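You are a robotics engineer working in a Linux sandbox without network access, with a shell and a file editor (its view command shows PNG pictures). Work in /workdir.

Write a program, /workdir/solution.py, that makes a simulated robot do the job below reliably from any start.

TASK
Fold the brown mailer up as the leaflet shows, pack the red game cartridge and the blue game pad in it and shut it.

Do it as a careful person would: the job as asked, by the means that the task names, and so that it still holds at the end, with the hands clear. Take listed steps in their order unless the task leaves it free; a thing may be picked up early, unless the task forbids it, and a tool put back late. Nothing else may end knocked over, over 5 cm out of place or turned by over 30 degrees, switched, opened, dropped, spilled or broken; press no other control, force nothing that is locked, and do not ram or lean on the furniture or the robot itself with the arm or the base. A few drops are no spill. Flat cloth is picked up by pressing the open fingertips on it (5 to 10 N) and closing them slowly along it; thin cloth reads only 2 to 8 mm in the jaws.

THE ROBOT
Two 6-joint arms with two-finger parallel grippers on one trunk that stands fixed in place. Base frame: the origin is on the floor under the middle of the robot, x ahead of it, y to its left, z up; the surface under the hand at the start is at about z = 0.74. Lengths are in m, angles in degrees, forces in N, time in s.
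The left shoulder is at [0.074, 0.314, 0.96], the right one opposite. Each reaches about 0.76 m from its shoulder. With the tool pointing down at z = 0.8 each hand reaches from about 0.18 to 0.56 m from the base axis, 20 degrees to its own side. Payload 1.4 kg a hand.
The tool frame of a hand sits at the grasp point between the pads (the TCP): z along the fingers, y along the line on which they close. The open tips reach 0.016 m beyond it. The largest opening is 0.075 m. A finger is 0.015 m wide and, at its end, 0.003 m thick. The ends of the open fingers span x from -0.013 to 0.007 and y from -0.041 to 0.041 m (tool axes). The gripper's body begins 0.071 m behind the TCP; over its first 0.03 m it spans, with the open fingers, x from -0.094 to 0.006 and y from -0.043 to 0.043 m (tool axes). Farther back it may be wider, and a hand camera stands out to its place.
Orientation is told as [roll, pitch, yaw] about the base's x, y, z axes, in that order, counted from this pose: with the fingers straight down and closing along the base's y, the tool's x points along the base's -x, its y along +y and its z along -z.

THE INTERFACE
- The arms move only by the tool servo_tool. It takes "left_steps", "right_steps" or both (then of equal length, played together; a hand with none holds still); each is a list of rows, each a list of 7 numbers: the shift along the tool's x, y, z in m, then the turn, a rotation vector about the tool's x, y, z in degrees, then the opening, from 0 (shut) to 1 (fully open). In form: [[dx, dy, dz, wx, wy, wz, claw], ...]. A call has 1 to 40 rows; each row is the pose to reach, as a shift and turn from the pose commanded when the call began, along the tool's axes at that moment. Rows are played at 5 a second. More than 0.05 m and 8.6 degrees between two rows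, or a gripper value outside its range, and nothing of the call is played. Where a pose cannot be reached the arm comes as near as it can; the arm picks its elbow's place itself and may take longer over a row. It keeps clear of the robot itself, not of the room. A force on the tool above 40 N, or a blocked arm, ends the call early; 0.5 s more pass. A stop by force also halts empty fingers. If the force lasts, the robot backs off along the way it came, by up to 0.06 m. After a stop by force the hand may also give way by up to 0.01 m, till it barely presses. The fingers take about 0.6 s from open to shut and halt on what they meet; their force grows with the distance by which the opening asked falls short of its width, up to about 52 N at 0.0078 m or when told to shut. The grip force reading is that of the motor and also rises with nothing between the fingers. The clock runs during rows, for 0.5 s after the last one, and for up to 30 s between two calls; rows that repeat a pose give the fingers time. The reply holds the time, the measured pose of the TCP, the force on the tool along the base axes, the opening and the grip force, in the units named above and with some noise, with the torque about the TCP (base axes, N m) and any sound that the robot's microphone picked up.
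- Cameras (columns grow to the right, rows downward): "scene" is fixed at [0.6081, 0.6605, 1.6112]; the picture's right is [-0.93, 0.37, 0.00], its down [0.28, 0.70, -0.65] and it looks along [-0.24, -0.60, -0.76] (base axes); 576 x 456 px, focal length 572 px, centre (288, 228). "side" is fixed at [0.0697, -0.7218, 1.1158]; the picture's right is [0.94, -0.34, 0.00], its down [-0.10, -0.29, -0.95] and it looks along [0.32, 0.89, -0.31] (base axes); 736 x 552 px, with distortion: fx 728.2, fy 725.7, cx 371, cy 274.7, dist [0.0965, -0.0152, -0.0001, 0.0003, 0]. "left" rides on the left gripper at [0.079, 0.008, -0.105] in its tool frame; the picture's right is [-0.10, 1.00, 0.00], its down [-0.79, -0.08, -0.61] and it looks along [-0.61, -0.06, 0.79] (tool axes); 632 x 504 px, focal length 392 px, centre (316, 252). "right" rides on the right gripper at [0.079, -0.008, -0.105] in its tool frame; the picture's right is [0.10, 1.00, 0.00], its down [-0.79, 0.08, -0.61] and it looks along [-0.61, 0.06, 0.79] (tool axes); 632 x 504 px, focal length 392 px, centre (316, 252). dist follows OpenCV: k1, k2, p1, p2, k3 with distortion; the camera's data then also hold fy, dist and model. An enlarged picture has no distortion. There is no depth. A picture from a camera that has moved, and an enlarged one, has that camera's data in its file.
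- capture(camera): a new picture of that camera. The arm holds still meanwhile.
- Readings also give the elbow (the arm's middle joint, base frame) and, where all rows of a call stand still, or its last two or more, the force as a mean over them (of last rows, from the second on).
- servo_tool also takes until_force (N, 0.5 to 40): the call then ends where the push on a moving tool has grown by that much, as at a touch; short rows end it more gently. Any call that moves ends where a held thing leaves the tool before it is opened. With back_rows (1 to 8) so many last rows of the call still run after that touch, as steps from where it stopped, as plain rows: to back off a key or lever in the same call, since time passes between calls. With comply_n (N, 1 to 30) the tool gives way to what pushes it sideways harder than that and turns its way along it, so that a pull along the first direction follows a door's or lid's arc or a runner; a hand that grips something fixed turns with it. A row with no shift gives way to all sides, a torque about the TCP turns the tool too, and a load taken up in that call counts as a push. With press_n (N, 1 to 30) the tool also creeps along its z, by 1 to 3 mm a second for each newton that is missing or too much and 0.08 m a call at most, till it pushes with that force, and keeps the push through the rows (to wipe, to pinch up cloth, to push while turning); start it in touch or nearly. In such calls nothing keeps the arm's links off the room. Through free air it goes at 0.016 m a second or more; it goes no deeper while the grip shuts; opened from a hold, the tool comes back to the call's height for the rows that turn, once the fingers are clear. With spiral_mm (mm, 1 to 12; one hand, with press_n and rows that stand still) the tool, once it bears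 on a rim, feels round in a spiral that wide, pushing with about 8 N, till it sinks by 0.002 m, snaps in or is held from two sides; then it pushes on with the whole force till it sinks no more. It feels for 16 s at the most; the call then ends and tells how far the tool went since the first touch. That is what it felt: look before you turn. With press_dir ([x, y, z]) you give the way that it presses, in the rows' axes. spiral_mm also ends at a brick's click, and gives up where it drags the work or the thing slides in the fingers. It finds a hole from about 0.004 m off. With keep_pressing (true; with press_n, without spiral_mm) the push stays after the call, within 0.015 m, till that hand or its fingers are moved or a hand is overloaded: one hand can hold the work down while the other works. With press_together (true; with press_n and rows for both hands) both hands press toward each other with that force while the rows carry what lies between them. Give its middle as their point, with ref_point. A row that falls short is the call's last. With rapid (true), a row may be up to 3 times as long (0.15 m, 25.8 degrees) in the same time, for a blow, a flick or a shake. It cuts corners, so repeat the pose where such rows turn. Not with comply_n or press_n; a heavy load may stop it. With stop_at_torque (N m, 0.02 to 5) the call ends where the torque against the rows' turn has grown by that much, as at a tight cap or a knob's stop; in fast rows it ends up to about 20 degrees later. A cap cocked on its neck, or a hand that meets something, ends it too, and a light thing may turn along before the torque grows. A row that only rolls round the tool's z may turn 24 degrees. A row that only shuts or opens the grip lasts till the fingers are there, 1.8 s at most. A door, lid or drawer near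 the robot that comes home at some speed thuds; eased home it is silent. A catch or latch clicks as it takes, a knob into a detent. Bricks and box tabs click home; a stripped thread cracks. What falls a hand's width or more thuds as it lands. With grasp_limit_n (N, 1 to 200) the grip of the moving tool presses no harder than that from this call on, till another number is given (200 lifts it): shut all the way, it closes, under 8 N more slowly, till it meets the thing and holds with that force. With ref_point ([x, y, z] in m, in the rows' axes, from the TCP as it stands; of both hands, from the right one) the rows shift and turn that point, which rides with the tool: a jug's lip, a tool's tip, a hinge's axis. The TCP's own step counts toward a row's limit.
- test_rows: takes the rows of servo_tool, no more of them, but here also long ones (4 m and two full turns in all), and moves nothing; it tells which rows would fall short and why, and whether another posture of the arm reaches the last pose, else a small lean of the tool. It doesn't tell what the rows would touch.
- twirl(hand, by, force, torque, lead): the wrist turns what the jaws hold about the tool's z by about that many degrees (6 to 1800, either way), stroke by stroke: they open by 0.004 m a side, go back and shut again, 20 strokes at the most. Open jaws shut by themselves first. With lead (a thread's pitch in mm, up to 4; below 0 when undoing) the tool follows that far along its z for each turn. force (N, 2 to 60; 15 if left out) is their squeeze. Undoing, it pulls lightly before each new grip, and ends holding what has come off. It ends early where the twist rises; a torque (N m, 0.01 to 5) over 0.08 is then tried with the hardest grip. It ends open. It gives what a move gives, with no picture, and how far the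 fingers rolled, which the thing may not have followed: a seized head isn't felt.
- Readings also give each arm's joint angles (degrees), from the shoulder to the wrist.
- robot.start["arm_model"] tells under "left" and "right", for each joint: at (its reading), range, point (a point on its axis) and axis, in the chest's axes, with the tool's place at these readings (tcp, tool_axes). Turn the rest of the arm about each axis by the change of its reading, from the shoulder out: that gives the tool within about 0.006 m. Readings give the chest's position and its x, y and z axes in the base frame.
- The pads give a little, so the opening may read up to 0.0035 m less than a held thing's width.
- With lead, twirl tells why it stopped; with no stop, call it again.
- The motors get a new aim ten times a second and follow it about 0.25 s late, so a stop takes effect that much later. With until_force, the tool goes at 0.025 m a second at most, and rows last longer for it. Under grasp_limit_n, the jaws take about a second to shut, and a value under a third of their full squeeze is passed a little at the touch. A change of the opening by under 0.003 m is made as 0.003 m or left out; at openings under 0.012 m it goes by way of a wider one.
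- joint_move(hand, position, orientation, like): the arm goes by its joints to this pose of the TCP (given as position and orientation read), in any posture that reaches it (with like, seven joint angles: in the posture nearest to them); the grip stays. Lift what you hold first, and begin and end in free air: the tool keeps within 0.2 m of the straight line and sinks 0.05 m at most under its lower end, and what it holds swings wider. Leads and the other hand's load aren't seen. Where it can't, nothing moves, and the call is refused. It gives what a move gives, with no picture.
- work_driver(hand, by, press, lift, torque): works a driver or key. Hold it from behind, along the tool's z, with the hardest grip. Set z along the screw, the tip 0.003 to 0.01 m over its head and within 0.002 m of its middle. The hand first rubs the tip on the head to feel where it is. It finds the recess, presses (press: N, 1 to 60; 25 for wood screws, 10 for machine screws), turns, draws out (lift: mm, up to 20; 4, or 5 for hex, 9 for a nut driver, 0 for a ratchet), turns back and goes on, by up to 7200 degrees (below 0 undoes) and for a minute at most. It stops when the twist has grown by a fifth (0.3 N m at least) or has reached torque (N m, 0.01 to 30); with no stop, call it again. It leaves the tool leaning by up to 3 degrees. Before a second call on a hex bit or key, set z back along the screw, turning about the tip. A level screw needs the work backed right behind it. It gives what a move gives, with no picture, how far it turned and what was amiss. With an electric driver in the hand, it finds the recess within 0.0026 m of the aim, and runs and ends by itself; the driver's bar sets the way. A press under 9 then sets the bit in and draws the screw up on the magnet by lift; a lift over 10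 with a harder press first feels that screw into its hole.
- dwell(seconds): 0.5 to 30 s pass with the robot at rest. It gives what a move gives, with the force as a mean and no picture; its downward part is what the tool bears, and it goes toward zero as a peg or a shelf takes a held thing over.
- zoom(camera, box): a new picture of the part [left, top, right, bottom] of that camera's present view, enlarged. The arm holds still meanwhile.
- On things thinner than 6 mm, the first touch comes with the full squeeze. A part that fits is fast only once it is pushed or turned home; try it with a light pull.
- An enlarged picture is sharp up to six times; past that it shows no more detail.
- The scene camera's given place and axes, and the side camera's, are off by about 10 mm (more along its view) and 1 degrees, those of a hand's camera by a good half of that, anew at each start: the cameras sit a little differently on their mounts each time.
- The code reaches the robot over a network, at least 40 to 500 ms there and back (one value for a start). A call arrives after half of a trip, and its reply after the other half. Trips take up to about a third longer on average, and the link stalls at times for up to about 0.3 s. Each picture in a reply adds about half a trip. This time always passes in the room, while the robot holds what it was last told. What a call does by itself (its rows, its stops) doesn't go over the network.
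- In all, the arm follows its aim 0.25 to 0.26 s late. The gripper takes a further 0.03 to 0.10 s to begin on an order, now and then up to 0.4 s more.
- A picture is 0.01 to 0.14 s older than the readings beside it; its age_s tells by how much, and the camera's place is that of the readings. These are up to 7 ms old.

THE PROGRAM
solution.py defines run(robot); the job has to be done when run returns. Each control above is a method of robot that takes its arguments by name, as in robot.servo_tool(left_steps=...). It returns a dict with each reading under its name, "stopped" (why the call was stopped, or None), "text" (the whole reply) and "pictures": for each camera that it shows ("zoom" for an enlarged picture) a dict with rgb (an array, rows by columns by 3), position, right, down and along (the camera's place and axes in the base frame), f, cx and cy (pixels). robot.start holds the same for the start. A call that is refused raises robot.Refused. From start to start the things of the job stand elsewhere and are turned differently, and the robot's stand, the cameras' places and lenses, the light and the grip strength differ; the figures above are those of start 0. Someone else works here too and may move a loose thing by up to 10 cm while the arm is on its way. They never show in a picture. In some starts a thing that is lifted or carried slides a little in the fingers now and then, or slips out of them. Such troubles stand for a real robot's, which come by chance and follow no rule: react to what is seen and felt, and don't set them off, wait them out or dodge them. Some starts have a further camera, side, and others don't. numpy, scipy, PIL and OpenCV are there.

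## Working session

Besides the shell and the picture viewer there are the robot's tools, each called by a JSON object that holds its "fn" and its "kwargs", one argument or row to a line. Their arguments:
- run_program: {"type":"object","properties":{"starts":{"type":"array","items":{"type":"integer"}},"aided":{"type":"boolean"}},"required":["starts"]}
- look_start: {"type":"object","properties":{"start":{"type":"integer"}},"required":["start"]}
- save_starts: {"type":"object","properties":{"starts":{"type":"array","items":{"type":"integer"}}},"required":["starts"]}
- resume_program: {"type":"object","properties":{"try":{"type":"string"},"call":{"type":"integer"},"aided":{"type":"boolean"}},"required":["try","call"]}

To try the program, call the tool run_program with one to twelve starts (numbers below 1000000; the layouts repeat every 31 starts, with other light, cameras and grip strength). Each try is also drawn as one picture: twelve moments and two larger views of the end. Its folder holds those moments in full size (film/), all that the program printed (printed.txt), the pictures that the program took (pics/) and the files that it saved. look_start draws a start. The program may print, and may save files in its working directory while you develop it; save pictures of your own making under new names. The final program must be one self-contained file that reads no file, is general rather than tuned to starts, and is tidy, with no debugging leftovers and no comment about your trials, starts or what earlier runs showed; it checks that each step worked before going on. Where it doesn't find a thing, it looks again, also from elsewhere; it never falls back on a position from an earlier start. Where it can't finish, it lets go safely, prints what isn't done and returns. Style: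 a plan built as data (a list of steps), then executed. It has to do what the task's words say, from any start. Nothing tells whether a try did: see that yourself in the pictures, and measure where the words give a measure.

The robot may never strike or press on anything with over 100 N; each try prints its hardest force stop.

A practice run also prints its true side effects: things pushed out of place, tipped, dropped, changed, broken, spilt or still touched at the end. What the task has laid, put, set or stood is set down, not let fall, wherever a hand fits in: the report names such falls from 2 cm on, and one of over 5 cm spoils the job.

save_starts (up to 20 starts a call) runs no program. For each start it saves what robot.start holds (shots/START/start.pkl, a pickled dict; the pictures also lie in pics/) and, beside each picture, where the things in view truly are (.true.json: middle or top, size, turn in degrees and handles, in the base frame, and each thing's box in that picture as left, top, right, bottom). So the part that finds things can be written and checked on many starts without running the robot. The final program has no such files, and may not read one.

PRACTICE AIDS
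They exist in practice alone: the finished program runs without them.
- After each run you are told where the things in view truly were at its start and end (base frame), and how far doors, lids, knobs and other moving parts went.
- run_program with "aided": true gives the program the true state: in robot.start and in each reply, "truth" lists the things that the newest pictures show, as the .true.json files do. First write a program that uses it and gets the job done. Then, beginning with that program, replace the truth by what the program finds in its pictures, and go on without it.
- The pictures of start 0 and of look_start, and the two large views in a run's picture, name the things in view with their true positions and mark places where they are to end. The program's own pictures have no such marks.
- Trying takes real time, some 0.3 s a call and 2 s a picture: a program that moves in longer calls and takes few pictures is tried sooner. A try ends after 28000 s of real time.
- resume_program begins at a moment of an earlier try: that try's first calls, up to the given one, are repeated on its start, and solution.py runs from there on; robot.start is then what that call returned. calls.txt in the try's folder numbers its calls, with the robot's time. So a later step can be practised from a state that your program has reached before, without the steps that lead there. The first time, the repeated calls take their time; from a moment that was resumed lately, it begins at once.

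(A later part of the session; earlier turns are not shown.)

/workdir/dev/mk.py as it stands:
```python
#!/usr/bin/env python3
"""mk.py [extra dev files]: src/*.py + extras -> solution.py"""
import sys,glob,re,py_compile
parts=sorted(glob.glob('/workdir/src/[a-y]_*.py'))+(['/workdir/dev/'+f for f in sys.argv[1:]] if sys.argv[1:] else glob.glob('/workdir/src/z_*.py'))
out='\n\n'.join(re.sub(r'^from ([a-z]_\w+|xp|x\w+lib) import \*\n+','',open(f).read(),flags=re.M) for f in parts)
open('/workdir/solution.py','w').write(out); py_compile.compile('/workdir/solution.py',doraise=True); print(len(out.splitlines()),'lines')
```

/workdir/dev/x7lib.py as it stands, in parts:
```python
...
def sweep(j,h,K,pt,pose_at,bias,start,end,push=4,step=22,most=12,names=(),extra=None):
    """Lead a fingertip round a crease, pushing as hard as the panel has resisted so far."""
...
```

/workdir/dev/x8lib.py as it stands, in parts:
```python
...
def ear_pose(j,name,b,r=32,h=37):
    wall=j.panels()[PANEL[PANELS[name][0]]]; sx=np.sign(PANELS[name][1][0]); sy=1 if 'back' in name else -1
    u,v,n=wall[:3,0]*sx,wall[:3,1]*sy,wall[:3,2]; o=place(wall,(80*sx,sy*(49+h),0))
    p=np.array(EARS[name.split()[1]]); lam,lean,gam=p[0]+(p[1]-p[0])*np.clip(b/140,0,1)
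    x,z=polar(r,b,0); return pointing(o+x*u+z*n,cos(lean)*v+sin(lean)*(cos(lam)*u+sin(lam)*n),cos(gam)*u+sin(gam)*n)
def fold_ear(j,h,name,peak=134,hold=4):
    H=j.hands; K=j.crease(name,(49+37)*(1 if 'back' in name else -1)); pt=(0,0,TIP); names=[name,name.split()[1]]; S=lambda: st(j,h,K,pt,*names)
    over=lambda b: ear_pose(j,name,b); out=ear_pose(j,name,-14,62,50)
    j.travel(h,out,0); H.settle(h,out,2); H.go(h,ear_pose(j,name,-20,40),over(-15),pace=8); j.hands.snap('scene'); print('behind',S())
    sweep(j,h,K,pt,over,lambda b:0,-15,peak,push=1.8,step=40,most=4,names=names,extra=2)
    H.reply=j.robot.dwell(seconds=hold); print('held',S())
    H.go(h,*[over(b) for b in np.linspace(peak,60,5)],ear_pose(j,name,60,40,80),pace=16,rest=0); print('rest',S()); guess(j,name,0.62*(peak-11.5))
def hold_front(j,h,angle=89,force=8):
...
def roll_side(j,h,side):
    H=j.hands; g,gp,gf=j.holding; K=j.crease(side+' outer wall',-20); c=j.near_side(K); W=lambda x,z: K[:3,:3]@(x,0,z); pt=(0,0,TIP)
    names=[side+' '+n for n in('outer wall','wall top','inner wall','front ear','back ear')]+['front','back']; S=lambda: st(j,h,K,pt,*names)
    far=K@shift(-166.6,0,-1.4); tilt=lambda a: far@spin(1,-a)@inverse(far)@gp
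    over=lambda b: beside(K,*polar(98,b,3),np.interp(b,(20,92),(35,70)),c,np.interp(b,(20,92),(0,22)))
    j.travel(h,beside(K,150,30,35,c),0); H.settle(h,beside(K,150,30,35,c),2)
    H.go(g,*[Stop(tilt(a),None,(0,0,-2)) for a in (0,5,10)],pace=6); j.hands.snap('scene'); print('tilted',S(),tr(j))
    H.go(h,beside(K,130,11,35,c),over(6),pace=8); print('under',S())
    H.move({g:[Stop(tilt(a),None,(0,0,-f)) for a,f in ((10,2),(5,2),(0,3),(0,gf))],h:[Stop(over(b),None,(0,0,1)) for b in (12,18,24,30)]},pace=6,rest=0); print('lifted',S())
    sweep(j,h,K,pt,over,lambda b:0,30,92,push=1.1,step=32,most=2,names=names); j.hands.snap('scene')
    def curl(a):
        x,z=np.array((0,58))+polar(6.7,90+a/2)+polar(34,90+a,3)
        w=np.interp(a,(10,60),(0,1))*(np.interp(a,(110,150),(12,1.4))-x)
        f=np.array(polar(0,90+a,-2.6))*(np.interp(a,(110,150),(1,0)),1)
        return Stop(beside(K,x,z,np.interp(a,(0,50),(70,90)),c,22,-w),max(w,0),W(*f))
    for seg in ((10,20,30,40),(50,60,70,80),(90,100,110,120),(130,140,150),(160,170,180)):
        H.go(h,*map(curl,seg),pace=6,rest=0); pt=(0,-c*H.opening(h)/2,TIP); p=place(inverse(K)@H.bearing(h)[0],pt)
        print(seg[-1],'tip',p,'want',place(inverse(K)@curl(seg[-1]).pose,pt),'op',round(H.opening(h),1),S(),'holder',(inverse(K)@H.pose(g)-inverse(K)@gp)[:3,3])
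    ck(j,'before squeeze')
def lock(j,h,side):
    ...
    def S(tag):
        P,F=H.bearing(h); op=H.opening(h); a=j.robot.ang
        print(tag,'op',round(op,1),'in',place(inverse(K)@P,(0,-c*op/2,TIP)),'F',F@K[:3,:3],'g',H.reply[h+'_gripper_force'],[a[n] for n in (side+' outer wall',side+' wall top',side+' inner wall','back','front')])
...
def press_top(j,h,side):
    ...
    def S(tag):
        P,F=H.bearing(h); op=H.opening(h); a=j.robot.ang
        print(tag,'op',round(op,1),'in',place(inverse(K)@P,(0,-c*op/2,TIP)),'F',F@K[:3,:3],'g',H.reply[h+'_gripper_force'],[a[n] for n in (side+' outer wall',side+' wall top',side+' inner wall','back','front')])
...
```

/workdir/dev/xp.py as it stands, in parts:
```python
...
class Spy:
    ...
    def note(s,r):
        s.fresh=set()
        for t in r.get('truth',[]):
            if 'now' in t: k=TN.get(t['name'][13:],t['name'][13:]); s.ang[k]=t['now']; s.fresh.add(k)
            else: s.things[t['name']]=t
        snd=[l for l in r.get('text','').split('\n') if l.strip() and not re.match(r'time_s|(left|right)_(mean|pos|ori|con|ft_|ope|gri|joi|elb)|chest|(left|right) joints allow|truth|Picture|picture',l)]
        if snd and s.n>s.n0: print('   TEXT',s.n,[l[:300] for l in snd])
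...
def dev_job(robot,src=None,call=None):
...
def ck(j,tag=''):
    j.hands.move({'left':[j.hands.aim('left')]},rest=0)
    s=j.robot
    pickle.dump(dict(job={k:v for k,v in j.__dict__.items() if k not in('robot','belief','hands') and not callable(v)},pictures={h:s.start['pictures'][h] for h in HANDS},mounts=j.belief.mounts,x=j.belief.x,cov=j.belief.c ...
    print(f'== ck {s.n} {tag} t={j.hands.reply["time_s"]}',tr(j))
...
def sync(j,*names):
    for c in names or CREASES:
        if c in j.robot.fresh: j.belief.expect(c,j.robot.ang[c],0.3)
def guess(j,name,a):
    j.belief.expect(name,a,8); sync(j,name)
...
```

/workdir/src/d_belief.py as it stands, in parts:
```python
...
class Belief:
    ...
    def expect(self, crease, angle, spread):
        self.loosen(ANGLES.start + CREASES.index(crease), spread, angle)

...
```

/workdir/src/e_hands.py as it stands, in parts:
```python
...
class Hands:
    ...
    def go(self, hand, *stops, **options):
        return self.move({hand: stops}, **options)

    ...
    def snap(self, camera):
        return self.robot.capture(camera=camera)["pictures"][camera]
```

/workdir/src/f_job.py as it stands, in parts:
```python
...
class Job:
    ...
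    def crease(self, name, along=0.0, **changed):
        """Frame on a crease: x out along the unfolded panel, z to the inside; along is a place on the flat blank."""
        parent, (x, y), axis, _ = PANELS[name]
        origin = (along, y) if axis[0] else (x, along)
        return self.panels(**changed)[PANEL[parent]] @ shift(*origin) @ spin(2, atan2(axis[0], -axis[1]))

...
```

```bash
cd /workdir; grep -v "taken" runs/039_start3/printed.txt | cut -c1-210 | head -62
```

```text
around [r35.1 b57.4 y-0 Fr0.5 Ft0.1 bac=49.7 lid=0.8 Lbacear=0.5][0.386, 0.024, 0.741] -91.0 0 fr
pinched 2.1 [r36.2 b69.0 y-2 Fr-0.2 Ft-0.2 bac=65.0 lid=0.1 Lbacear=-3.0][0.392, 0.018, 0.743] -87.0 1 Lo
bent [r39.6 b99.3 y-2 Fr-5.0 Ft-0.2 bac=98.1 lid=0.1 Lbacear=-4.3][0.393, 0.018, 0.748] -87.0 4 Lw
bent [r41.2 b124.3 y-3 Fr-6.1 Ft1.5 bac=129.7 lid=0.1 Lbacear=-3.6][0.388, 0.019, 0.751] -91.0 5 Lw
held [r41.1 b124.4 y-3 Fr-6.1 Ft1.5 bac=129.9 lid=0.1 Lbacear=-3.4][0.388, 0.019, 0.751] -91.0 5 Lw
rest [r36.9 b76.5 y44 Fr-0.4 Ft0.1 bac=73.9 lid=0.1 Lbacear=-0.1][0.39, 0.02, 0.741] -90.0 0 Lwal
  see#118 left q 0.86 pose [388.4  23.4 -89.9] d [ 1.2 -4.6  0.5] 
== ck 119 bent t=323.5 [0.39, 0.02, 0.741] -90.0 0 Lwaltop 1.2? Loutwal 0.6 fro 73.3 bac 73.9 fla 31.4 Routwal 0.7
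front held [0.389, 0.018, 0.742] -90.0 0 Lwaltop 1.2 Loutwal 0.6 fro 88.3 bac 72.6 fla 31.4 Routwal 0.7
== ck 125 held t=337.1 [0.389, 0.018, 0.741] -90.0 0 Lwaltop 1.2 Loutwal 0.6 fro 88.3 bac 72.6 fla 31.4 Routwal 0.7
behind [r41.8 b-28.4 y5 Fr-2.3 Ft-0.7 Rbacear=-3.6 bac=64.0]
    25 [r36.9 b47.3 y-6 Fr0.6 Ft-0.3 Rbacear=-1.5 bac=63.8]
    87 [r33.0 b86.1 y-2 Fr0.6 Ft-0.6 Rbacear=-1.5 bac=63.8]
    126 [r31.1 b124.4 y0 Fr-0.3 Ft1.1 Rbacear=-1.5 bac=63.8]
    130 [r33.0 b138.6 y6 Fr-0.2 Ft0.8 Rbacear=-1.5 bac=63.8]
held [r33.0 b139.0 y6 Fr-0.2 Ft0.8 Rbacear=-1.5 bac=63.8]
rest [r40.0 b61.4 y41 Fr1.4 Ft-0.8 Rbacear=-1.5 bac=63.8?]
behind [r33.3 b-18.0 y-1 Fr-0.2 Ft0.1 Rfroear=0.6 fro=88.6]
    25 [r30.7 b19.8 y-1 Fr-0.0 Ft2.0 Rfroear=41.5 fro=88.7]
    60 [r35.6 b74.7 y-3 Fr0.1 Ft0.9 Rfroear=88.2 fro=88.7]
    115 [r33.1 b113.2 y-1 Fr-0.2 Ft1.1 Rfroear=127.8 fro=88.7]
    130 [r31.6 b130.4 y-1 Fr0.1 Ft1.1 Rfroear=144.5 fro=88.7]
held [r31.3 b130.7 y-1 Fr0.1 Ft1.0 Rfroear=144.6 fro=88.7]
rest [r38.5 b55.8 y-40 Fr0.4 Ft0.0 Rfroear=84.1 fro=88.7]
== ck 146 ears t=385.4 [0.389, 0.019, 0.741] -90.0 0 Lwaltop 1.1 Loutwal 0.5 fro 88.7 bac 63.8? Rbacear -1.4 fla 31.4? Routwal 0.6 Rfroear 84.1
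tilted [r153.1 b11.4 y-1 Fr-0.2 Ft-0.0 Routwal=0.6 Rwaltop=-0.0 Rinnwal=-0.1 Rfroear=84.1 Rbacear=-1.4? fro=89.1 bac=63.8] [0.389, 0.02, 0.759] -90.0 9 Lwaltop 5.4 Loutwal 3.0 fro 89.1 bac 63.8 Rbacear -1.4? fl
under [r98.9 b5.1 y0 Fr-1.1 Ft-1.0 Routwal=0.6 Rwaltop=-0.0 Rinnwal=-0.1 Rfroear=84.1 Rbacear=-1.4 fro=89.1 bac=63.8]
lifted [r99.3 b24.1 y-1 Fr-0.0 Ft2.1 Routwal=2.9 Rwaltop=42.4 Rinnwal=11.6 Rfroear=84.1 Rbacear=-1.1 fro=89.1 bac=63.8]
    62 [r98.9 b63.5 y1 Fr0.2 Ft0.0 Routwal=0.5 Rwaltop=28.5 Rinnwal=-0.5 Rfroear=84.1 Rbacear=-1.0 fro=89.1 bac=63.8?]
    92 [r98.9 b90.1 y-1 Fr-0.6 Ft0.1 Routwal=0.5 Rwaltop=28.5 Rinnwal=-0.5? Rfroear=84.1 Rbacear=-1.0 fro=89.1 bac=63.8]
40 tip [-32.6  -2.   92.6] want [-21.7  -0.   92.3] op 20.0 [r98.2 b109.4 y-2 Fr-0.5 Ft0.2 Routwal=0.5 Rwaltop=28.5? Rinnwal=-0.5? Rfroear=84.1 Rbacear=-1.0 fro=89.1 bac=63.8] holder [ 0.2 -2.2 -1.5]
80 tip [-37.4  -5.1  66.8] want [-37.6   0.   72. ] op 49.9 [r76.6 b119.3 y-5 Fr-0.6 Ft0.3 Routwal=0.4 Rwaltop=28.5 Rinnwal=-0.5 Rfroear=84.1 Rbacear=-1.0 fro=89.1 bac=63.8] holder [ 0.1 -2.2 -1.5]
120 tip [-25.4  -8.4  39.3] want [-36.7  -0.   46.9] op 46.0 [r46.7 b122.9 y-8 Fr-0.7 Ft0.2 Routwal=0.4 Rwaltop=28.5 Rinnwal=-0.5 Rfroear=84.1 Rbacear=-1.0 fro=89.1 bac=63.8] holder [ 0.1 -2.2 -1.5]
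150 tip [-23.   -3.1  30.4] want [-25.8   0.   31.8] op 27.0 [r38.1 b127.1 y-3 Fr-0.9 Ft1.1 Routwal=0.4 Rwaltop=28.5 Rinnwal=-0.5 Rfroear=85.2 Rbacear=-1.0 fro=89.1 bac=63.8] holder [ 0.1 -2.2 -1.5]
180 tip [-10.3  -0.7  24.1] want [-9.8  0.  24. ] op 11.2 [r26.2 b113.1 y-1 Fr-0.2 Ft0.3 Routwal=0.4 Rwaltop=28.5 Rinnwal=-0.5 Rfroear=90.8 Rbacear=-1.0 fro=89.1 bac=63.8] holder [ 0.1 -2.2 -1.5]
== ck 160 before squeeze t=417.8 [0.388, 0.017, 0.741] -91.0 0 Lwaltop 1.3 Loutwal 0.8 fro 89.1 bac 63.8 Rbacear -1.0 fla 31.4? Rwaltop 28.5 Rinnwal -0.5 Rfroear 90.7
settled op 26.0 in [-24.9   0.3  16. ] F [-0.2  0.2 -0.5] g 0.7 [0.4, 28.5, -0.5, 63.8, 89.1]
op20 op 20.0 in [-17.9  -0.9  13.2] F [-0.2  0.1  0.1] g 0.1 [0.4, 28.5, -0.5, 63.8, 89.1]
op16.5 op 16.1 in [-14.5  -1.2  12.3] F [-0.1 -0.1  0.7] g 0.1 [0.4, 28.5, -0.5, 63.8, 89.1]
op13 op 13.0 in [-11.1  -1.7  12.3] F [ 0.  -0.   0.7] g 0.0 [0.4, 28.5, -0.5, 63.8, 89.1]
light op 2.9 in [-2.4 -1.9 12.2] F [-0.5 -0.   0.3] g 6.4 [0.4, 28.5, -0.5, 63.8, 89.2]
dragged op 2.9 in [-3.7 -0.9 12.6] F [-0.4  0.6 -8. ] g 5.8 [0.4, 28.5, -0.5, 63.8, 89.4]
== ck 169 squeezed t=434.4 [0.388, 0.018, 0.741] -91.0 0 Lwaltop 1.3 Loutwal 0.8 fro 89.5 bac 63.8 Rbacear -1.0 fla 31.4? Rwaltop 28.5 Rinnwal -0.5 Rfroear 90.8
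open op 19.8 in [-12.9  -0.6  13.7] F [-0.  -0.3  1.1] g 0.0 [0.4, 28.5, -0.5, 63.8, 89.4]
up op 19.8 in [-12.4  -1.7  72.3] F [-0.  -0.2  1. ] g 0.0 [0.4, 28.5, -0.5, 63.8, 89.3]
over op 0.0 in [-4.4  0.1 65.7] F [-0.1  0.1 -0.8] g 40.9 [0.4, 28.5, -0.5, 63.8, 89.2]
press5 op 0.0 in [-1.7 -4.7 57.4] F [-0.1  0.4 -4.2] g 41.8 [0.4, 28.5, -0.5, 63.8, 89.3]
press10 op 0.0 in [-2.  -4.3 57.6] F [ 0.1  0.1 -9.2] g 41.6 [0.4, 28.5, -0.5, 63.8, 89.4]
press15 op 0.0 in [-2.6 -3.4 58.5] F [  0.1  -0.  -14.5] g 41.6 [0.4, 28.5, -0.5, 63.8, 89.6]
press22 op 0.0 in [-1.7 -3.  58.3] F [  0.3  -0.5 -21.5] g 41.5 [0.4, 28.5, -0.5, 63.8, 90.0]
off op 0.0 in [-2.6 -1.1 77.3] F [ 0.  -0.2  1.1] g 41.7 [0.4, 28.5, -0.5, 63.8, 89.7]
== ck 181 pressed t=458.5 [0.387, 0.018, 0.741] -91.0 0 Lwaltop 1.2 Loutwal 0.8 fro 89.6 bac 63.8? Rbacear -1.0 fla 31.4? Rwaltop 28.5 Rinnwal -0.5 Rfroear 83.0
```

```bash
cd /workdir; python3 - <<'EOF'
s=open('dev/x8lib.py').read()
s=s.replace("""H.go(h,ear_pose(j,name,-20,40),over(-15),pace=8); j.hands.snap('scene'); print('behind',S())""","""H.go(h,ear_pose(j,name,-20,40),over(-15),pace=8); j.hands.snap('scene'); print('behind',S())
    j.belief.expect(name.split()[1],88,1); K=j.crease(name,(49+37)*(1 if 'back' in name else -1))""")
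s=s.replace("sweep(j,h,K,pt,over,lambda b:0,-15,peak,push=1.8","sweep(j,h,K,pt,over,lambda b:0,-25,peak,push=1.8")
s=s.replace("print('rest',S()); guess(j,name,0.62*(peak-11.5))","print('rest',S()); guess(j,name,0.62*(peak-11.5)); assert j.robot.ang[name]>55")
s=s.replace("most=2,names=names); j.hands.snap('scene')","most=2,names=names); j.hands.snap('scene'); assert j.robot.ang[names[0]]>70")
open('dev/x8lib.py','w').write(s)
s=open('dev/xp.py').read()
s=s.replace("|truth|Picture","|truth|taken|Picture")
open('dev/xp.py','w').write(s)
EOF
cat > dev/x8.py <<'EOF'
from x8lib import *
def run(robot):
    j=dev_job(robot,'039_start3',125)
    fold_ear(j,'right','right back ear',122); sync(j,'back')
    fold_ear(j,'right','right front ear',122); ck(j,'ears')
    roll_side(j,'right','right'); lock(j,'right','right'); press_top(j,'right','right')
EOF
dev/mk.py xp.py x7lib.py x8lib.py x8.py
```

```text
1116 lines
```

{"fn": "resume_program", "kwargs": {
  "try": "039_start3",
  "call": 125,
  "aided": true
}}

```text
start 3: the program ran to its end; ended at 463 s after 58 calls; force stops 0; side effects: post box front is still touched; picture: runs/040_start3/film.png
truly, at the start (base frame, m): brown mailer middle [0.354, 0.161, 0.741], turned 25.0 degrees; red game cartridge middle [0.491, 0.365, 0.748], turned 108.0 degrees; brown mailer inside top [0.352, 0.164, 0.743], turned 25.0 degrees; blue game pad middle [0.388, -0.234, 0.748], turned -28.0 degrees; brown mailer left front ear middle [0.294, 0.049, 0.741], turned to -0.0 degrees (shut 90.0, open 0.0); brown mailer left inner wall middle [0.194, 0.086, 0.741], turned to -0.0 degrees (shut 90.0, open 0.0); brown mailer left wall top middle [0.223, 0.1, 0.741], turned to -0.0 degrees (shut 90.0, open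 0.0); brown mailer left outer wall middle [0.252, 0.113, 0.741], turned to -0.0 degrees (shut 90.0, open 0.0); brown mailer front wall middle [0.387, 0.09, 0.741], turned to 0.0 degrees (shut 90.0, open 0.0); brown mailer back wall middle [0.321, 0.231, 0.741], turned to -0.0 degrees (shut 90.0, open 0.0); brown mailer lid middle [0.289, 0.301, 0.741], turned to -0.0 degrees (shut 90.0, open 0.0); brown mailer left lid wing middle [0.205, 0.262, 0.741], turned to 0.0 degrees (shut 90.0, open 0.0); brown mailer left back ear middle [0.23, 0.187, 0.741], turned to 0.0 degrees (shut 90.0, open 0.0); brown mailer right lid wing middle [0.374, 0.34, 0.741], turned to 0.0 degrees (shut 90.0, open 0.0); brown mailer right back ear middle [0.414, 0.273, 0.741], turned to 0.0 degrees (shut 90.0, open 0.0); brown mailer tuck flap middle [0.259, 0.367, 0.741], turned to -0.0 degrees (shut 90.0, open 0.0)
truly, at the end (base frame, m): brown mailer middle [0.387, 0.02, 0.741], turned -90.0 degrees; red game cartridge middle [0.491, 0.365, 0.748], turned 108.0 degrees; brown mailer inside top [0.391, 0.02, 0.743], turned -90.0 degrees; blue game pad middle [0.39, -0.236, 0.748], turned -32.0 degrees; brown mailer left front ear middle [0.338, 0.122, 0.769], turned to 0.1 degrees (shut 90.0, open 0.0); brown mailer right inner wall middle [0.386, -0.074, 0.804], turned to 65.1 degrees (shut 90.0, open 0.0); brown mailer right front ear middle [0.358, -0.061, 0.769], turned to 85.2 degrees (shut 90.0, open 0.0); brown mailer right wall top middle [0.386, -0.1, 0.79], turned to 41.2 degrees (shut 90.0, open 0.0); brown mailer front wall middle [0.337, 0.02, 0.77], turned to 89.2 degrees (shut 90.0, open 0.0); brown mailer right outer wall middle [0.386, -0.082, 0.764], turned to 50.2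 degrees (shut 90.0, open 0.0); brown mailer left outer wall middle [0.388, 0.132, 0.742], turned to 0.8 degrees (shut 90.0, open 0.0); brown mailer right back ear middle [0.432, -0.069, 0.775], turned to 64.7 degrees (shut 90.0, open 0.0); brown mailer left wall top middle [0.388, 0.165, 0.742], turned to 1.2 degrees (shut 90.0, open 0.0); brown mailer left back ear middle [0.45, 0.121, 0.765], turned to -0.1 degrees (shut 90.0, open 0.0); brown mailer left inner wall middle [0.388, 0.196, 0.744], turned to 0.2 degrees (shut 90.0, open 0.0); brown mailer right lid wing middle [0.487, -0.074, 0.834], turned to 0.1 degrees (shut 90.0, open 0.0)
truly, parts that move: brown mailer left front ear turns from 90 (shut) to 0 (open) degrees: -0 at the start, -0 to 0.2 on the way, 0.1 at the end; brown mailer left inner wall turns from 90 (shut) to 0 (open) degrees: -0 at the start, -0 to 0.3 on the way, 0.2 at the end; brown mailer left wall top turns from 90 (shut) to 0 (open) degrees: -0 at the start, -0 to 5.2 on the way, 1.2 at the end; brown mailer left outer wall turns from 90 (shut) to 0 (open) degrees: -0 at the start, -0 to 3.1 on the way, 0.8 at the end; brown mailer front wall turns from 90 (shut) to 0 (open) degrees: 0 at the start, 0 to 89.3 on the way, 89.2 at the end; brown mailer back wall turns from 90 (shut) to 0 (open) degrees: -0 at the start, -0 to 129.9 on the way, 60.5 at the end; brown mailer lid turns from 90 (shut) to 0 (open) degrees: -0 at the start, -0 to 0.8 on the way, 0.1 at the end; brown mailer left lid wing turns from 90 (shut) to 0 (open) degrees: 0 at the start, 0 to 0.5 on the way, 0.4 at the end
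9 Rinnwal=16.6 Rfroear=89.3 Rbacear=88.9 fro=89.1 bac=58.4] holder [-3.  -3.5 -1.5]
120 tip [-38.5   2.   51.7] want [-36.8  -0.   46.9] op 46.3 [r64.5 b126.6 y2 Fr-3.9 Ft1.9 Routwal=83.9 Rwaltop=80.4 Rinnwal=33.5 Rfroear=88.8 Rbacear=85.8 fro=89.1 bac=58.8] holder [-3.  -3.5 -1.5]
150 tip [-26.1   2.6  40. ] want [-26.1   0.   31.8] op 27.6 [r47.7 b123.1 y3 Fr-4.2 Ft3.6 Routwal=89.5 Rwaltop=79.7 Rinnwal=62.0 Rfroear=89.4 Rbacear=91.3 fro=89.1 bac=59.5] holder [-2.9 -3.4 -1.5]
180 tip [-12.3   2.4  36.1] want [-10.3   0.   24. ] op 12.2 [r38.2 b108.7 y2 Fr-6.0 Ft3.1 Routwal=90.3 Rwaltop=71.6 Rinnwal=101.1 Rfroear=89.7 Rbacear=90.9 fro=89.1 bac=59.9] holder [-3.  -3.4 -1.6]
== ck 160 before squeeze t=418.4 [0.387, 0.021, 0.741] -90.0 0 Lwaltop 1.3 Loutwal 0.9 fro 89.1 bac 59.9 Rbacear 90.9 fla 31.4? Routwal 90.3 Rwaltop 71.5 Rinnwal 101.4 Rfroear 89.7
settled op 26.0 in [-25.5   1.7  15.6] F [-0.1 -0.7 -1.5] g 1.0 [88.4, 72.2, 89.1, 59.9, 89.1]
op20 op 20.3 in [-19.5   2.   14.8] F [-0.1 -0.2 -0.1] g 0.8 [88.9, 73.0, 94.5, 60.1, 89.1]
op16.5 op 15.6 in [-14.6   2.3  15. ] F [-0.2 -0.3 -0.2] g 1.5 [89.3, 72.9, 99.9, 60.1, 89.1]
op13 op 12.0 in [-11.    2.3  14.8] F [-0.3 -0.3 -0.2] g 1.0 [89.8, 69.4, 107.8, 60.1, 89.1]
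light op 9.1 in [-9.   2.  14.9] F [-0.3 -0.2 -0.3] g 7.3 [90.0, 68.8, 111.3, 60.1, 89.1]
dragged op 9.1 in [-9.4  3.2 15.5] F [-0.4  0.4 -8.6] g 7.3 [90.0, 69.9, 110.2, 60.2, 89.1]
== ck 171 squeezed t=437.5 [0.387, 0.021, 0.741] -90.0 0 Lwaltop 1.3 Loutwal 0.8 fro 89.1 bac 60.2 Rbacear 89.5 fla 31.4? Routwal 90.0 Rwaltop 69.9 Rinnwal 110.1 Rfroear 89.5
open op 20.0 in [-17.3   1.8  16. ] F [ 0.5 -0.4  0.9] g 0.5 [89.1, 67.6, 101.6, 60.2, 89.1]
up op 20.0 in [-13.   -3.2  72.2] F [0.1 0.1 0.9] g 0.1 [54.1, 44.0, 65.6, 60.2, 89.3]
over op 0.0 in [-4.7  0.6 66.6] F [-0.1  0.6 -1.9] g 41.6 [49.2, 46.3, 69.8, 60.2, 89.3]
press5 op 0.0 in [-6.3  1.  65.7] F [-0.1  0.5 -7.2] g 41.3 [50.9, 39.4, 77.5, 60.2, 89.2]
press10 op 0.0 in [-8.3  1.8 65.8] F [  0.1   0.4 -12. ] g 41.4 [52.2, 34.8, 82.6, 60.6, 89.1]
press15 op 0.0 in [-9.8  1.8 66. ] F [  0.3   0.4 -16.9] g 41.3 [53.4, 31.3, 86.4, 60.7, 89.1]
press22 op 0.0 in [-11.    1.2  64.8] F [  0.5   0.2 -23.3] g 41.4 [56.1, 26.4, 91.3, 60.5, 89.1]
off op 0.0 in [-4.4 -3.3 77.4] F [0.4 0.3 0.9] g 41.6 [50.2, 41.2, 65.1, 60.5, 89.2]
== ck 183 pressed t=462.3 [0.387, 0.02, 0.741] -90.0 0 Lwaltop 1.2 Loutwal 0.8 fro 89.2 bac 60.5? Rbacear 64.7 fla 31.4? Routwal 50.2 Rwaltop 41.2 Rinnwal 65.1 Rfroear 85.3
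```

```bash
cd /workdir; cut -c1-200 runs/040_start3/printed.txt | head -28
```

```text
behind [r35.8 b-18.4 y-0 Fr-0.9 Ft-0.2 Rbacear=5.0 bac=72.6]
    15 [r33.0 b19.3 y-3 Fr0.2 Ft1.5 Rbacear=28.2 bac=72.6?]
    59 [r31.9 b56.8 y-2 Fr0.9 Ft1.3 Rbacear=70.7 bac=92.5]
    97 [r34.0 b102.6 y1 Fr0.1 Ft0.0 Rbacear=102.9 bac=63.9]
    122 [r34.4 b115.0 y-4 Fr-0.8 Ft1.4 Rbacear=112.9 bac=61.3]
    122 [r33.2 b133.8 y6 Fr-0.1 Ft-0.1 Rbacear=60.3 bac=57.2]
held [r33.2 b134.0 y6 Fr-0.1 Ft-0.0 Rbacear=60.3 bac=57.2]
rest [r39.8 b61.9 y43 Fr1.2 Ft-0.6 Rbacear=60.3 bac=57.2?]
behind [r34.0 b-19.6 y-1 Fr-0.2 Ft0.1 Rfroear=0.7 fro=88.6]
    15 [r32.1 b9.0 y-1 Fr-0.3 Ft2.0 Rfroear=29.3 fro=88.7]
    49 [r31.8 b57.8 y-3 Fr0.3 Ft1.5 Rfroear=72.9 fro=88.7]
    98 [r34.3 b102.2 y-2 Fr-0.3 Ft1.1 Rfroear=117.1 fro=88.7]
    122 [r32.0 b122.1 y-2 Fr-0.1 Ft1.2 Rfroear=137.4 fro=88.7]
held [r32.2 b123.0 y-2 Fr-0.1 Ft1.1 Rfroear=137.8 fro=88.7]
rest [r38.4 b57.5 y-40 Fr0.3 Ft-0.0 Rfroear=80.0 fro=88.7]
== ck 146 ears t=385.6 [0.389, 0.019, 0.741] -90.0 0 Lwaltop 1.1 Loutwal 0.5 fro 88.7 bac 57.3? Rbacear 60.2 fla 31.4? Rfroear 80.0
tilted [r153.3 b11.6 y-0 Fr-0.3 Ft-0.2 Routwal=0.0 Rwaltop=0.0 Rinnwal=-0.0 Rfroear=80.0 Rbacear=60.2? fro=89.1 bac=57.4] [0.389, 0.02, 0.759] -90.0 8 Lwaltop 5.2 Loutwal 3.1 fro 89.1 bac 57.4 Rbacear
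under [r99.3 b2.8 y-1 Fr-0.2 Ft0.3 Routwal=0.0 Rwaltop=0.0 Rinnwal=-0.0 Rfroear=80.0 Rbacear=60.2 fro=89.1 bac=57.4]
lifted [r98.8 b28.2 y1 Fr-0.1 Ft0.7 Routwal=24.2 Rwaltop=9.5 Rinnwal=8.6 Rfroear=80.0 Rbacear=60.2 fro=89.3 bac=57.6]
    62 [r98.2 b60.6 y1 Fr-0.0 Ft0.9 Routwal=55.5 Rwaltop=8.7 Rinnwal=7.5 Rfroear=85.8 Rbacear=67.1 fro=89.0 bac=57.6]
    92 [r97.2 b89.6 y-2 Fr-0.1 Ft0.9 Routwal=86.0 Rwaltop=7.2 Rinnwal=6.2 Rfroear=89.0 Rbacear=87.0 fro=89.1 bac=57.6?]
40 tip [-28.8  -1.1  95.5] want [-21.8  -0.   92.3] op 20.3 [r99.7 b106.8 y-1 Fr-2.0 Ft1.7 Routwal=90.4 Rwaltop=29.6 Rinnwal=13.4 Rfroear=90.0 Rbacear=90.0 fro=89.1 bac=57.6] holder [-3.  -3.5 -1.5]
80 tip [-45.1   0.7  75.3] want [-37.7   0.   72. ] op 50.2 [r87.7 b120.9 y1 Fr-2.8 Ft1.1 Routwal=89.0 Rwaltop=60.9 Rinnwal=16.6 Rfroear=89.3 Rbacear=88.9 fro=89.1 bac=58.4] holder [-3.  -3.5 -1.5]
120 tip [-38.5   2.   51.7] want [-36.8  -0.   46.9] op 46.3 [r64.5 b126.6 y2 Fr-3.9 Ft1.9 Routwal=83.9 Rwaltop=80.4 Rinnwal=33.5 Rfroear=88.8 Rbacear=85.8 fro=89.1 bac=58.8] holder [-3.  -3.5 -1.5]
150 tip [-26.1   2.6  40. ] want [-26.1   0.   31.8] op 27.6 [r47.7 b123.1 y3 Fr-4.2 Ft3.6 Routwal=89.5 Rwaltop=79.7 Rinnwal=62.0 Rfroear=89.4 Rbacear=91.3 fro=89.1 bac=59.5] holder [-2.9 -3.4 -1.5]
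180 tip [-12.3   2.4  36.1] want [-10.3   0.   24. ] op 12.2 [r38.2 b108.7 y2 Fr-6.0 Ft3.1 Routwal=90.3 Rwaltop=71.6 Rinnwal=101.1 Rfroear=89.7 Rbacear=90.9 fro=89.1 bac=59.9] holder [-3.  -3.4 -1.6]
== ck 160 before squeeze t=418.4 [0.387, 0.021, 0.741] -90.0 0 Lwaltop 1.3 Loutwal 0.9 fro 89.1 bac 59.9 Rbacear 90.9 fla 31.4? Routwal 90.3 Rwaltop 71.5 Rinnwal 101.4 Rfroear 89.7
settled op 26.0 in [-25.5   1.7  15.6] F [-0.1 -0.7 -1.5] g 1.0 [88.4, 72.2, 89.1, 59.9, 89.1]
```

```bash
cd /workdir
for r in 013 026 027 033; do echo "--- $r"; sed -n '/^def run(robot)/,$p' runs/${r}_start3/solution.py; done; cat dev/x1.py | head -24; cat runs/027_start3/printed.txt | cut -c1-170 | head -30;  cat runs/033_start3/printed.txt | cut -c1-170 | head -16
```

```text
--- 013
def run(robot):
    j=dev_job(robot); seed(j)
    for h in HANDS: j.stand_by(h)
    for h in HANDS:
        j.look(h); j.look(h,unlike=[j.camera(h)[:3,3]]); j.stand_by(h)
    ck(j,'calibrated')
    drag(j,360,0,0)
    j.stand_by('right'); j.look('left'); ck(j,'dragged')
--- 026
def run(robot):
    j=dev_job(robot,'013_start3',22); follow(j)
    fold_flat(j,'right','front',-35,58,162,'base',[(x,y) for x in (-50,-35,-20) for y in (24,30)])
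    j.stand_by('left'); j.look('right','front'); sync(j,'front'); j.stand_by('right'); follow(j); ck(j,'front up')
    if j.robot.ang['front']<30: return
    fold_flat(j,'left','flap',0,51.6,95,'lid',[(x,y) for x in (-15,0,15) for y in (135,155,175)])
    j.stand_by('right'); j.look('left','flap'); sync(j,'flap'); ck(j,'flap up')
--- 027
def run(robot):
    j=dev_job(robot,'013_start3',22); follow(j)
    fold_flat(j,'right','front',-35,58,131,'base',[(x,y) for x in (-35,-20) for y in (24,30)],hold=6)
    if j.robot.ang['front']<30: return
    j.stand_by('left'); j.look('right','front'); sync(j,'front'); j.stand_by('right')
    fold_flat(j,'left','flap',0,51.6,55,'lid',[(x,y) for x in (-15,0,15) for y in (135,155)])
    j.stand_by('right'); j.look('left','flap'); sync(j,'flap'); follow(j); ck(j,'flap up')
    raise_back(j,'left',113)
    j.stand_by('right'); j.look('left','back','lid'); j.stand_by('left'); j.look('right','back','lid');  ck(j,'back up')
--- 033
def run(robot):
    j=dev_job(robot,'027_start3',65)
    raise_back2(j,'left',100)
    j.stand_by('right'); j.stand_by('left'); refresh(j); ck(j,'back up')
    turn_box(j,'left',385,30,-90); j.stand_by('left'); refresh(j); j.look('right'); j.stand_by('right'); j.look('left'); refresh(j); ck(j,'turned')
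    press_at(j,'left',tips_down(j,-165,-10,90,0,0,50),50,12)
    fold_ear(j,'right','right back ear'); fold_ear(j,'right','right front ear')
    let_go(j); j.stand_by('left'); j.look('right','right back ear','right front ear'); refresh(j); ck(j,'ears')
from xp import *
def drag(j,x,y,yaw):
    H=j.hands; B0=j.belief.mailer(); turn=wrap(yaw-j.heading()); p0=j.belief.x[:3].copy()
    loc={h:place(inverse(B0),B0[:3,3]+place(spin(2,-turn/2),(0,85*SIDE[h],0))) for h in HANDS}
    def tool(h,f,z): return upright(place(shift(p0[0]+(x-p0[0])*f,p0[1]+(y-p0[1])*f,TABLE+z)@spin(2,p0[2]+turn*f),loc[h]),0,28,110*SIDE[h])
    for h in HANDS: j.travel(h,tool(h,0,25),0)
    H.move({h:[tool(h,0,6),tool(h,0,-9)] for h in HANDS},pace=6)
    for h in HANDS: show(j,h,'pressed')
    H.move({h:[tool(h,f,-9) for f in np.linspace(0,1,8)] for h in HANDS},pace=8)
    for h in HANDS: show(j,h,'dragged',shift(x,y,TABLE)@spin(2,yaw))
    print(loc)
    now={h:H.pose(h) for h in HANDS}
    H.move({h:[now[h],shift(z=40)@now[h]] for h in HANDS})
    j.belief.x[:3]=x,y,p0[2]+turn; j.belief.jostle(12,5)
def run(robot):
    j=dev_job(robot); seed(j)
    for h in HANDS: j.stand_by(h)
    for h in HANDS:
        j.look(h); j.look(h,unlike=[j.camera(h)[:3,3]]); j.stand_by(h)
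    ck(j,'calibrated')
    drag(j,360,0,0)
    j.stand_by('right'); j.look('left'); ck(j,'dragged')
  hold [ 16.  28.  24.  72. -35.  24.  60.   0.  28.]
seat [r56.2 b-2.5 y-2 Fr-9.5 Ft-4.5 fro=0.0]
lift [r55.1 b33.9 y-3 Fr-13.3 Ft6.2 fro=35.8]
again [r51.9 b1.7 y-0 Fr-3.0 Ft0.3 fro=12.3]
    23 [r49.0 b27.3 y-1 Fr-3.8 Ft3.2 fro=34.8 Rfroear=0.0 Lfroear=0.1]
    49 [r48.0 b41.0 y-1 Fr-2.7 Ft4.0 fro=46.8 Rfroear=0.0 Lfroear=0.1]
    63 [r45.1 b65.0 y-0 Fr-2.0 Ft4.1 fro=66.6 Rfroear=0.0 Lfroear=0.1]
    87 [r43.6 b84.3 y0 Fr-1.9 Ft4.4 fro=83.3 Rfroear=0.0 Lfroear=0.1]
    106 [r41.5 b103.2 y0 Fr-1.4 Ft4.7 fro=102.0 Rfroear=0.0 Lfroear=0.1]
    125 [r25.8 b116.6 y-3 Fr0.1 Ft6.1 fro=113.4 Rfroear=0.0 Lfroear=0.1]
    131 [r26.5 b125.0 y-3 Fr-0.1 Ft7.9 fro=121.1 Rfroear=0.0 Lfroear=0.1]
    131 [r27.2 b126.1 y-3 Fr-0.2 Ft9.5 fro=122.5 Rfroear=0.0 Lfroear=0.1]
    131 [r27.3 b127.4 y-4 Fr-0.2 Ft10.5 fro=123.7 Rfroear=0.0 Lfroear=0.1]
    131 [r27.6 b129.9 y-3 Fr0.2 Ft10.6 fro=126.5 Rfroear=0.0 Lfroear=0.1]
held [r27.7 b130.5 y-3 Fr0.3 Ft10.3 fro=126.9]
rest [r76.0 b72.7 y-2 Fr0.7 Ft0.1 fro=74.8] [0.368, 0.015, 0.741] 6.0 0 fro 74.8 Lwin 0.5 Lbacear 0.5
  see#46 right q 0.92 pose [368.1  17.7   6.8] d [1.5 1.2 0.2] 
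  hold [ 14.  22.  15. 101. -15. 135. 300.   0.  14.]
seat [r54.2 b-1.5 y1 Fr-10.6 Ft-5.2 fla=0.0]
lift [r53.4 b31.4 y1 Fr-14.8 Ft5.7 fla=34.7]
again [r49.3 b0.1 y1 Fr-3.7 Ft0.4 fla=14.0]
    23 [r45.3 b24.7 y1 Fr-4.8 Ft3.0 fla=36.7]
    47 [r43.6 b41.6 y1 Fr-4.0 Ft3.2 fla=51.9]
    55 [r40.4 b52.2 y1 Fr-2.9 Ft3.7 fla=61.2]
    55 [r40.3 b53.1 y1 Fr-2.9 Ft3.7 fla=61.9]
rest [r64.1 b40.3 y1 Fr0.6 Ft1.0 fla=31.5] [0.368, 0.015, 0.742] 6.0 0 fro 74.7 Lwin 0.5 Lbacear 0.5 fla 31.5
  see#64 left q 0.91 pose [367.5  18.6   6.7] d [-0.6  0.9 -0. ] 
== ck 65 flap up t=177.7 [0.368, 0.015, 0.742] 6.0 0 fro 74.7 Lwin 0.5 Lbacear 0.5 fla 31.5
under [r168.0 b0.7 y2 Fr-1.0 Ft-0.1 bac=0.1 lid=-0.0 fla=31.5 Rbacear=0.2 Lbacear=0.5]
lifted [r150.5 b17.2 y-2 Fr-6.8 Ft2.2 bac=10.8 lid=10.7 fla=31.5 Rbacear=0.2 Lbacear=0.5]
under [r182.9 b1.8 y-0 Fr-0.5 Ft-0.1 bac=0.2 lid=-0.0 fla=31.5]
lifted [r179.7 b21.6 y-0 Fr0.1 Ft1.2 bac=11.1 lid=8.5 fla=33.0]
    52 [r178.7 b51.6 y-0 Fr0.0 Ft1.3 bac=37.3 lid=12.2 fla=38.4]
    82 [r180.2 b81.6 y2 Fr-0.7 Ft1.4 bac=66.6 lid=11.9 fla=39.2]
    110 [r181.8 b109.9 y2 Fr-0.7 Ft1.9 bac=95.8 lid=10.5 fla=39.1]
held [r182.3 b110.0 y2 Fr-0.8 Ft1.9 bac=96.7 lid=9.3 fla=39.1]
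rest [r227.3 b43.7 y2 Fr1.2 Ft0.3 bac=51.7 lid=1.1 fla=31.7]
== ck 82 back up t=227.6 [0.368, 0.015, 0.741] 6.0 0 fro 74.7 bac 51.5 lid 1.1 Lwin 0.5 Lbacear 0.5 fla 31.7
turned [386.1  27.4 -90.1] [0.386, 0.024, 0.741] -91.0 0 fro 73.4 bac 49.7 lid 0.8 Lwin 0.5 Lbacear 0.5 fla 31.7? Routwal 0.5
  see#96 right q 0.88 pose [386.3  28.7 -90.2] d [ 0.2  1.3 -0.1] 
  see#99 left q 0.84 pose [387.2  27.9 -90.4] d [ 0.8 -0.8 -0.2] 
== ck 101 turned t=273.4 [0.386, 0.024, 0.741] -91.0 0 fro 73.4 bac 49.7 lid 0.8 Lwin 0.5 Lbacear 0.5 fla 31.7? Routwal 0.5
behind [r35.9 b-18.8 y-3 Fr-0.4 Ft0.4 Rbacear=2.6 bac=49.7]
    25 [r33.7 b27.7 y2 Fr-1.0 Ft1.4 Rbacear=22.9 bac=59.0]
    68 [r31.4 b61.8 y-0 Fr-0.4 Ft1.9 Rbacear=61.2 bac=58.2]
    102 [r33.9 b108.3 y-1 Fr0.4 Ft0.5 Rbacear=115.3 bac=46.7]
```

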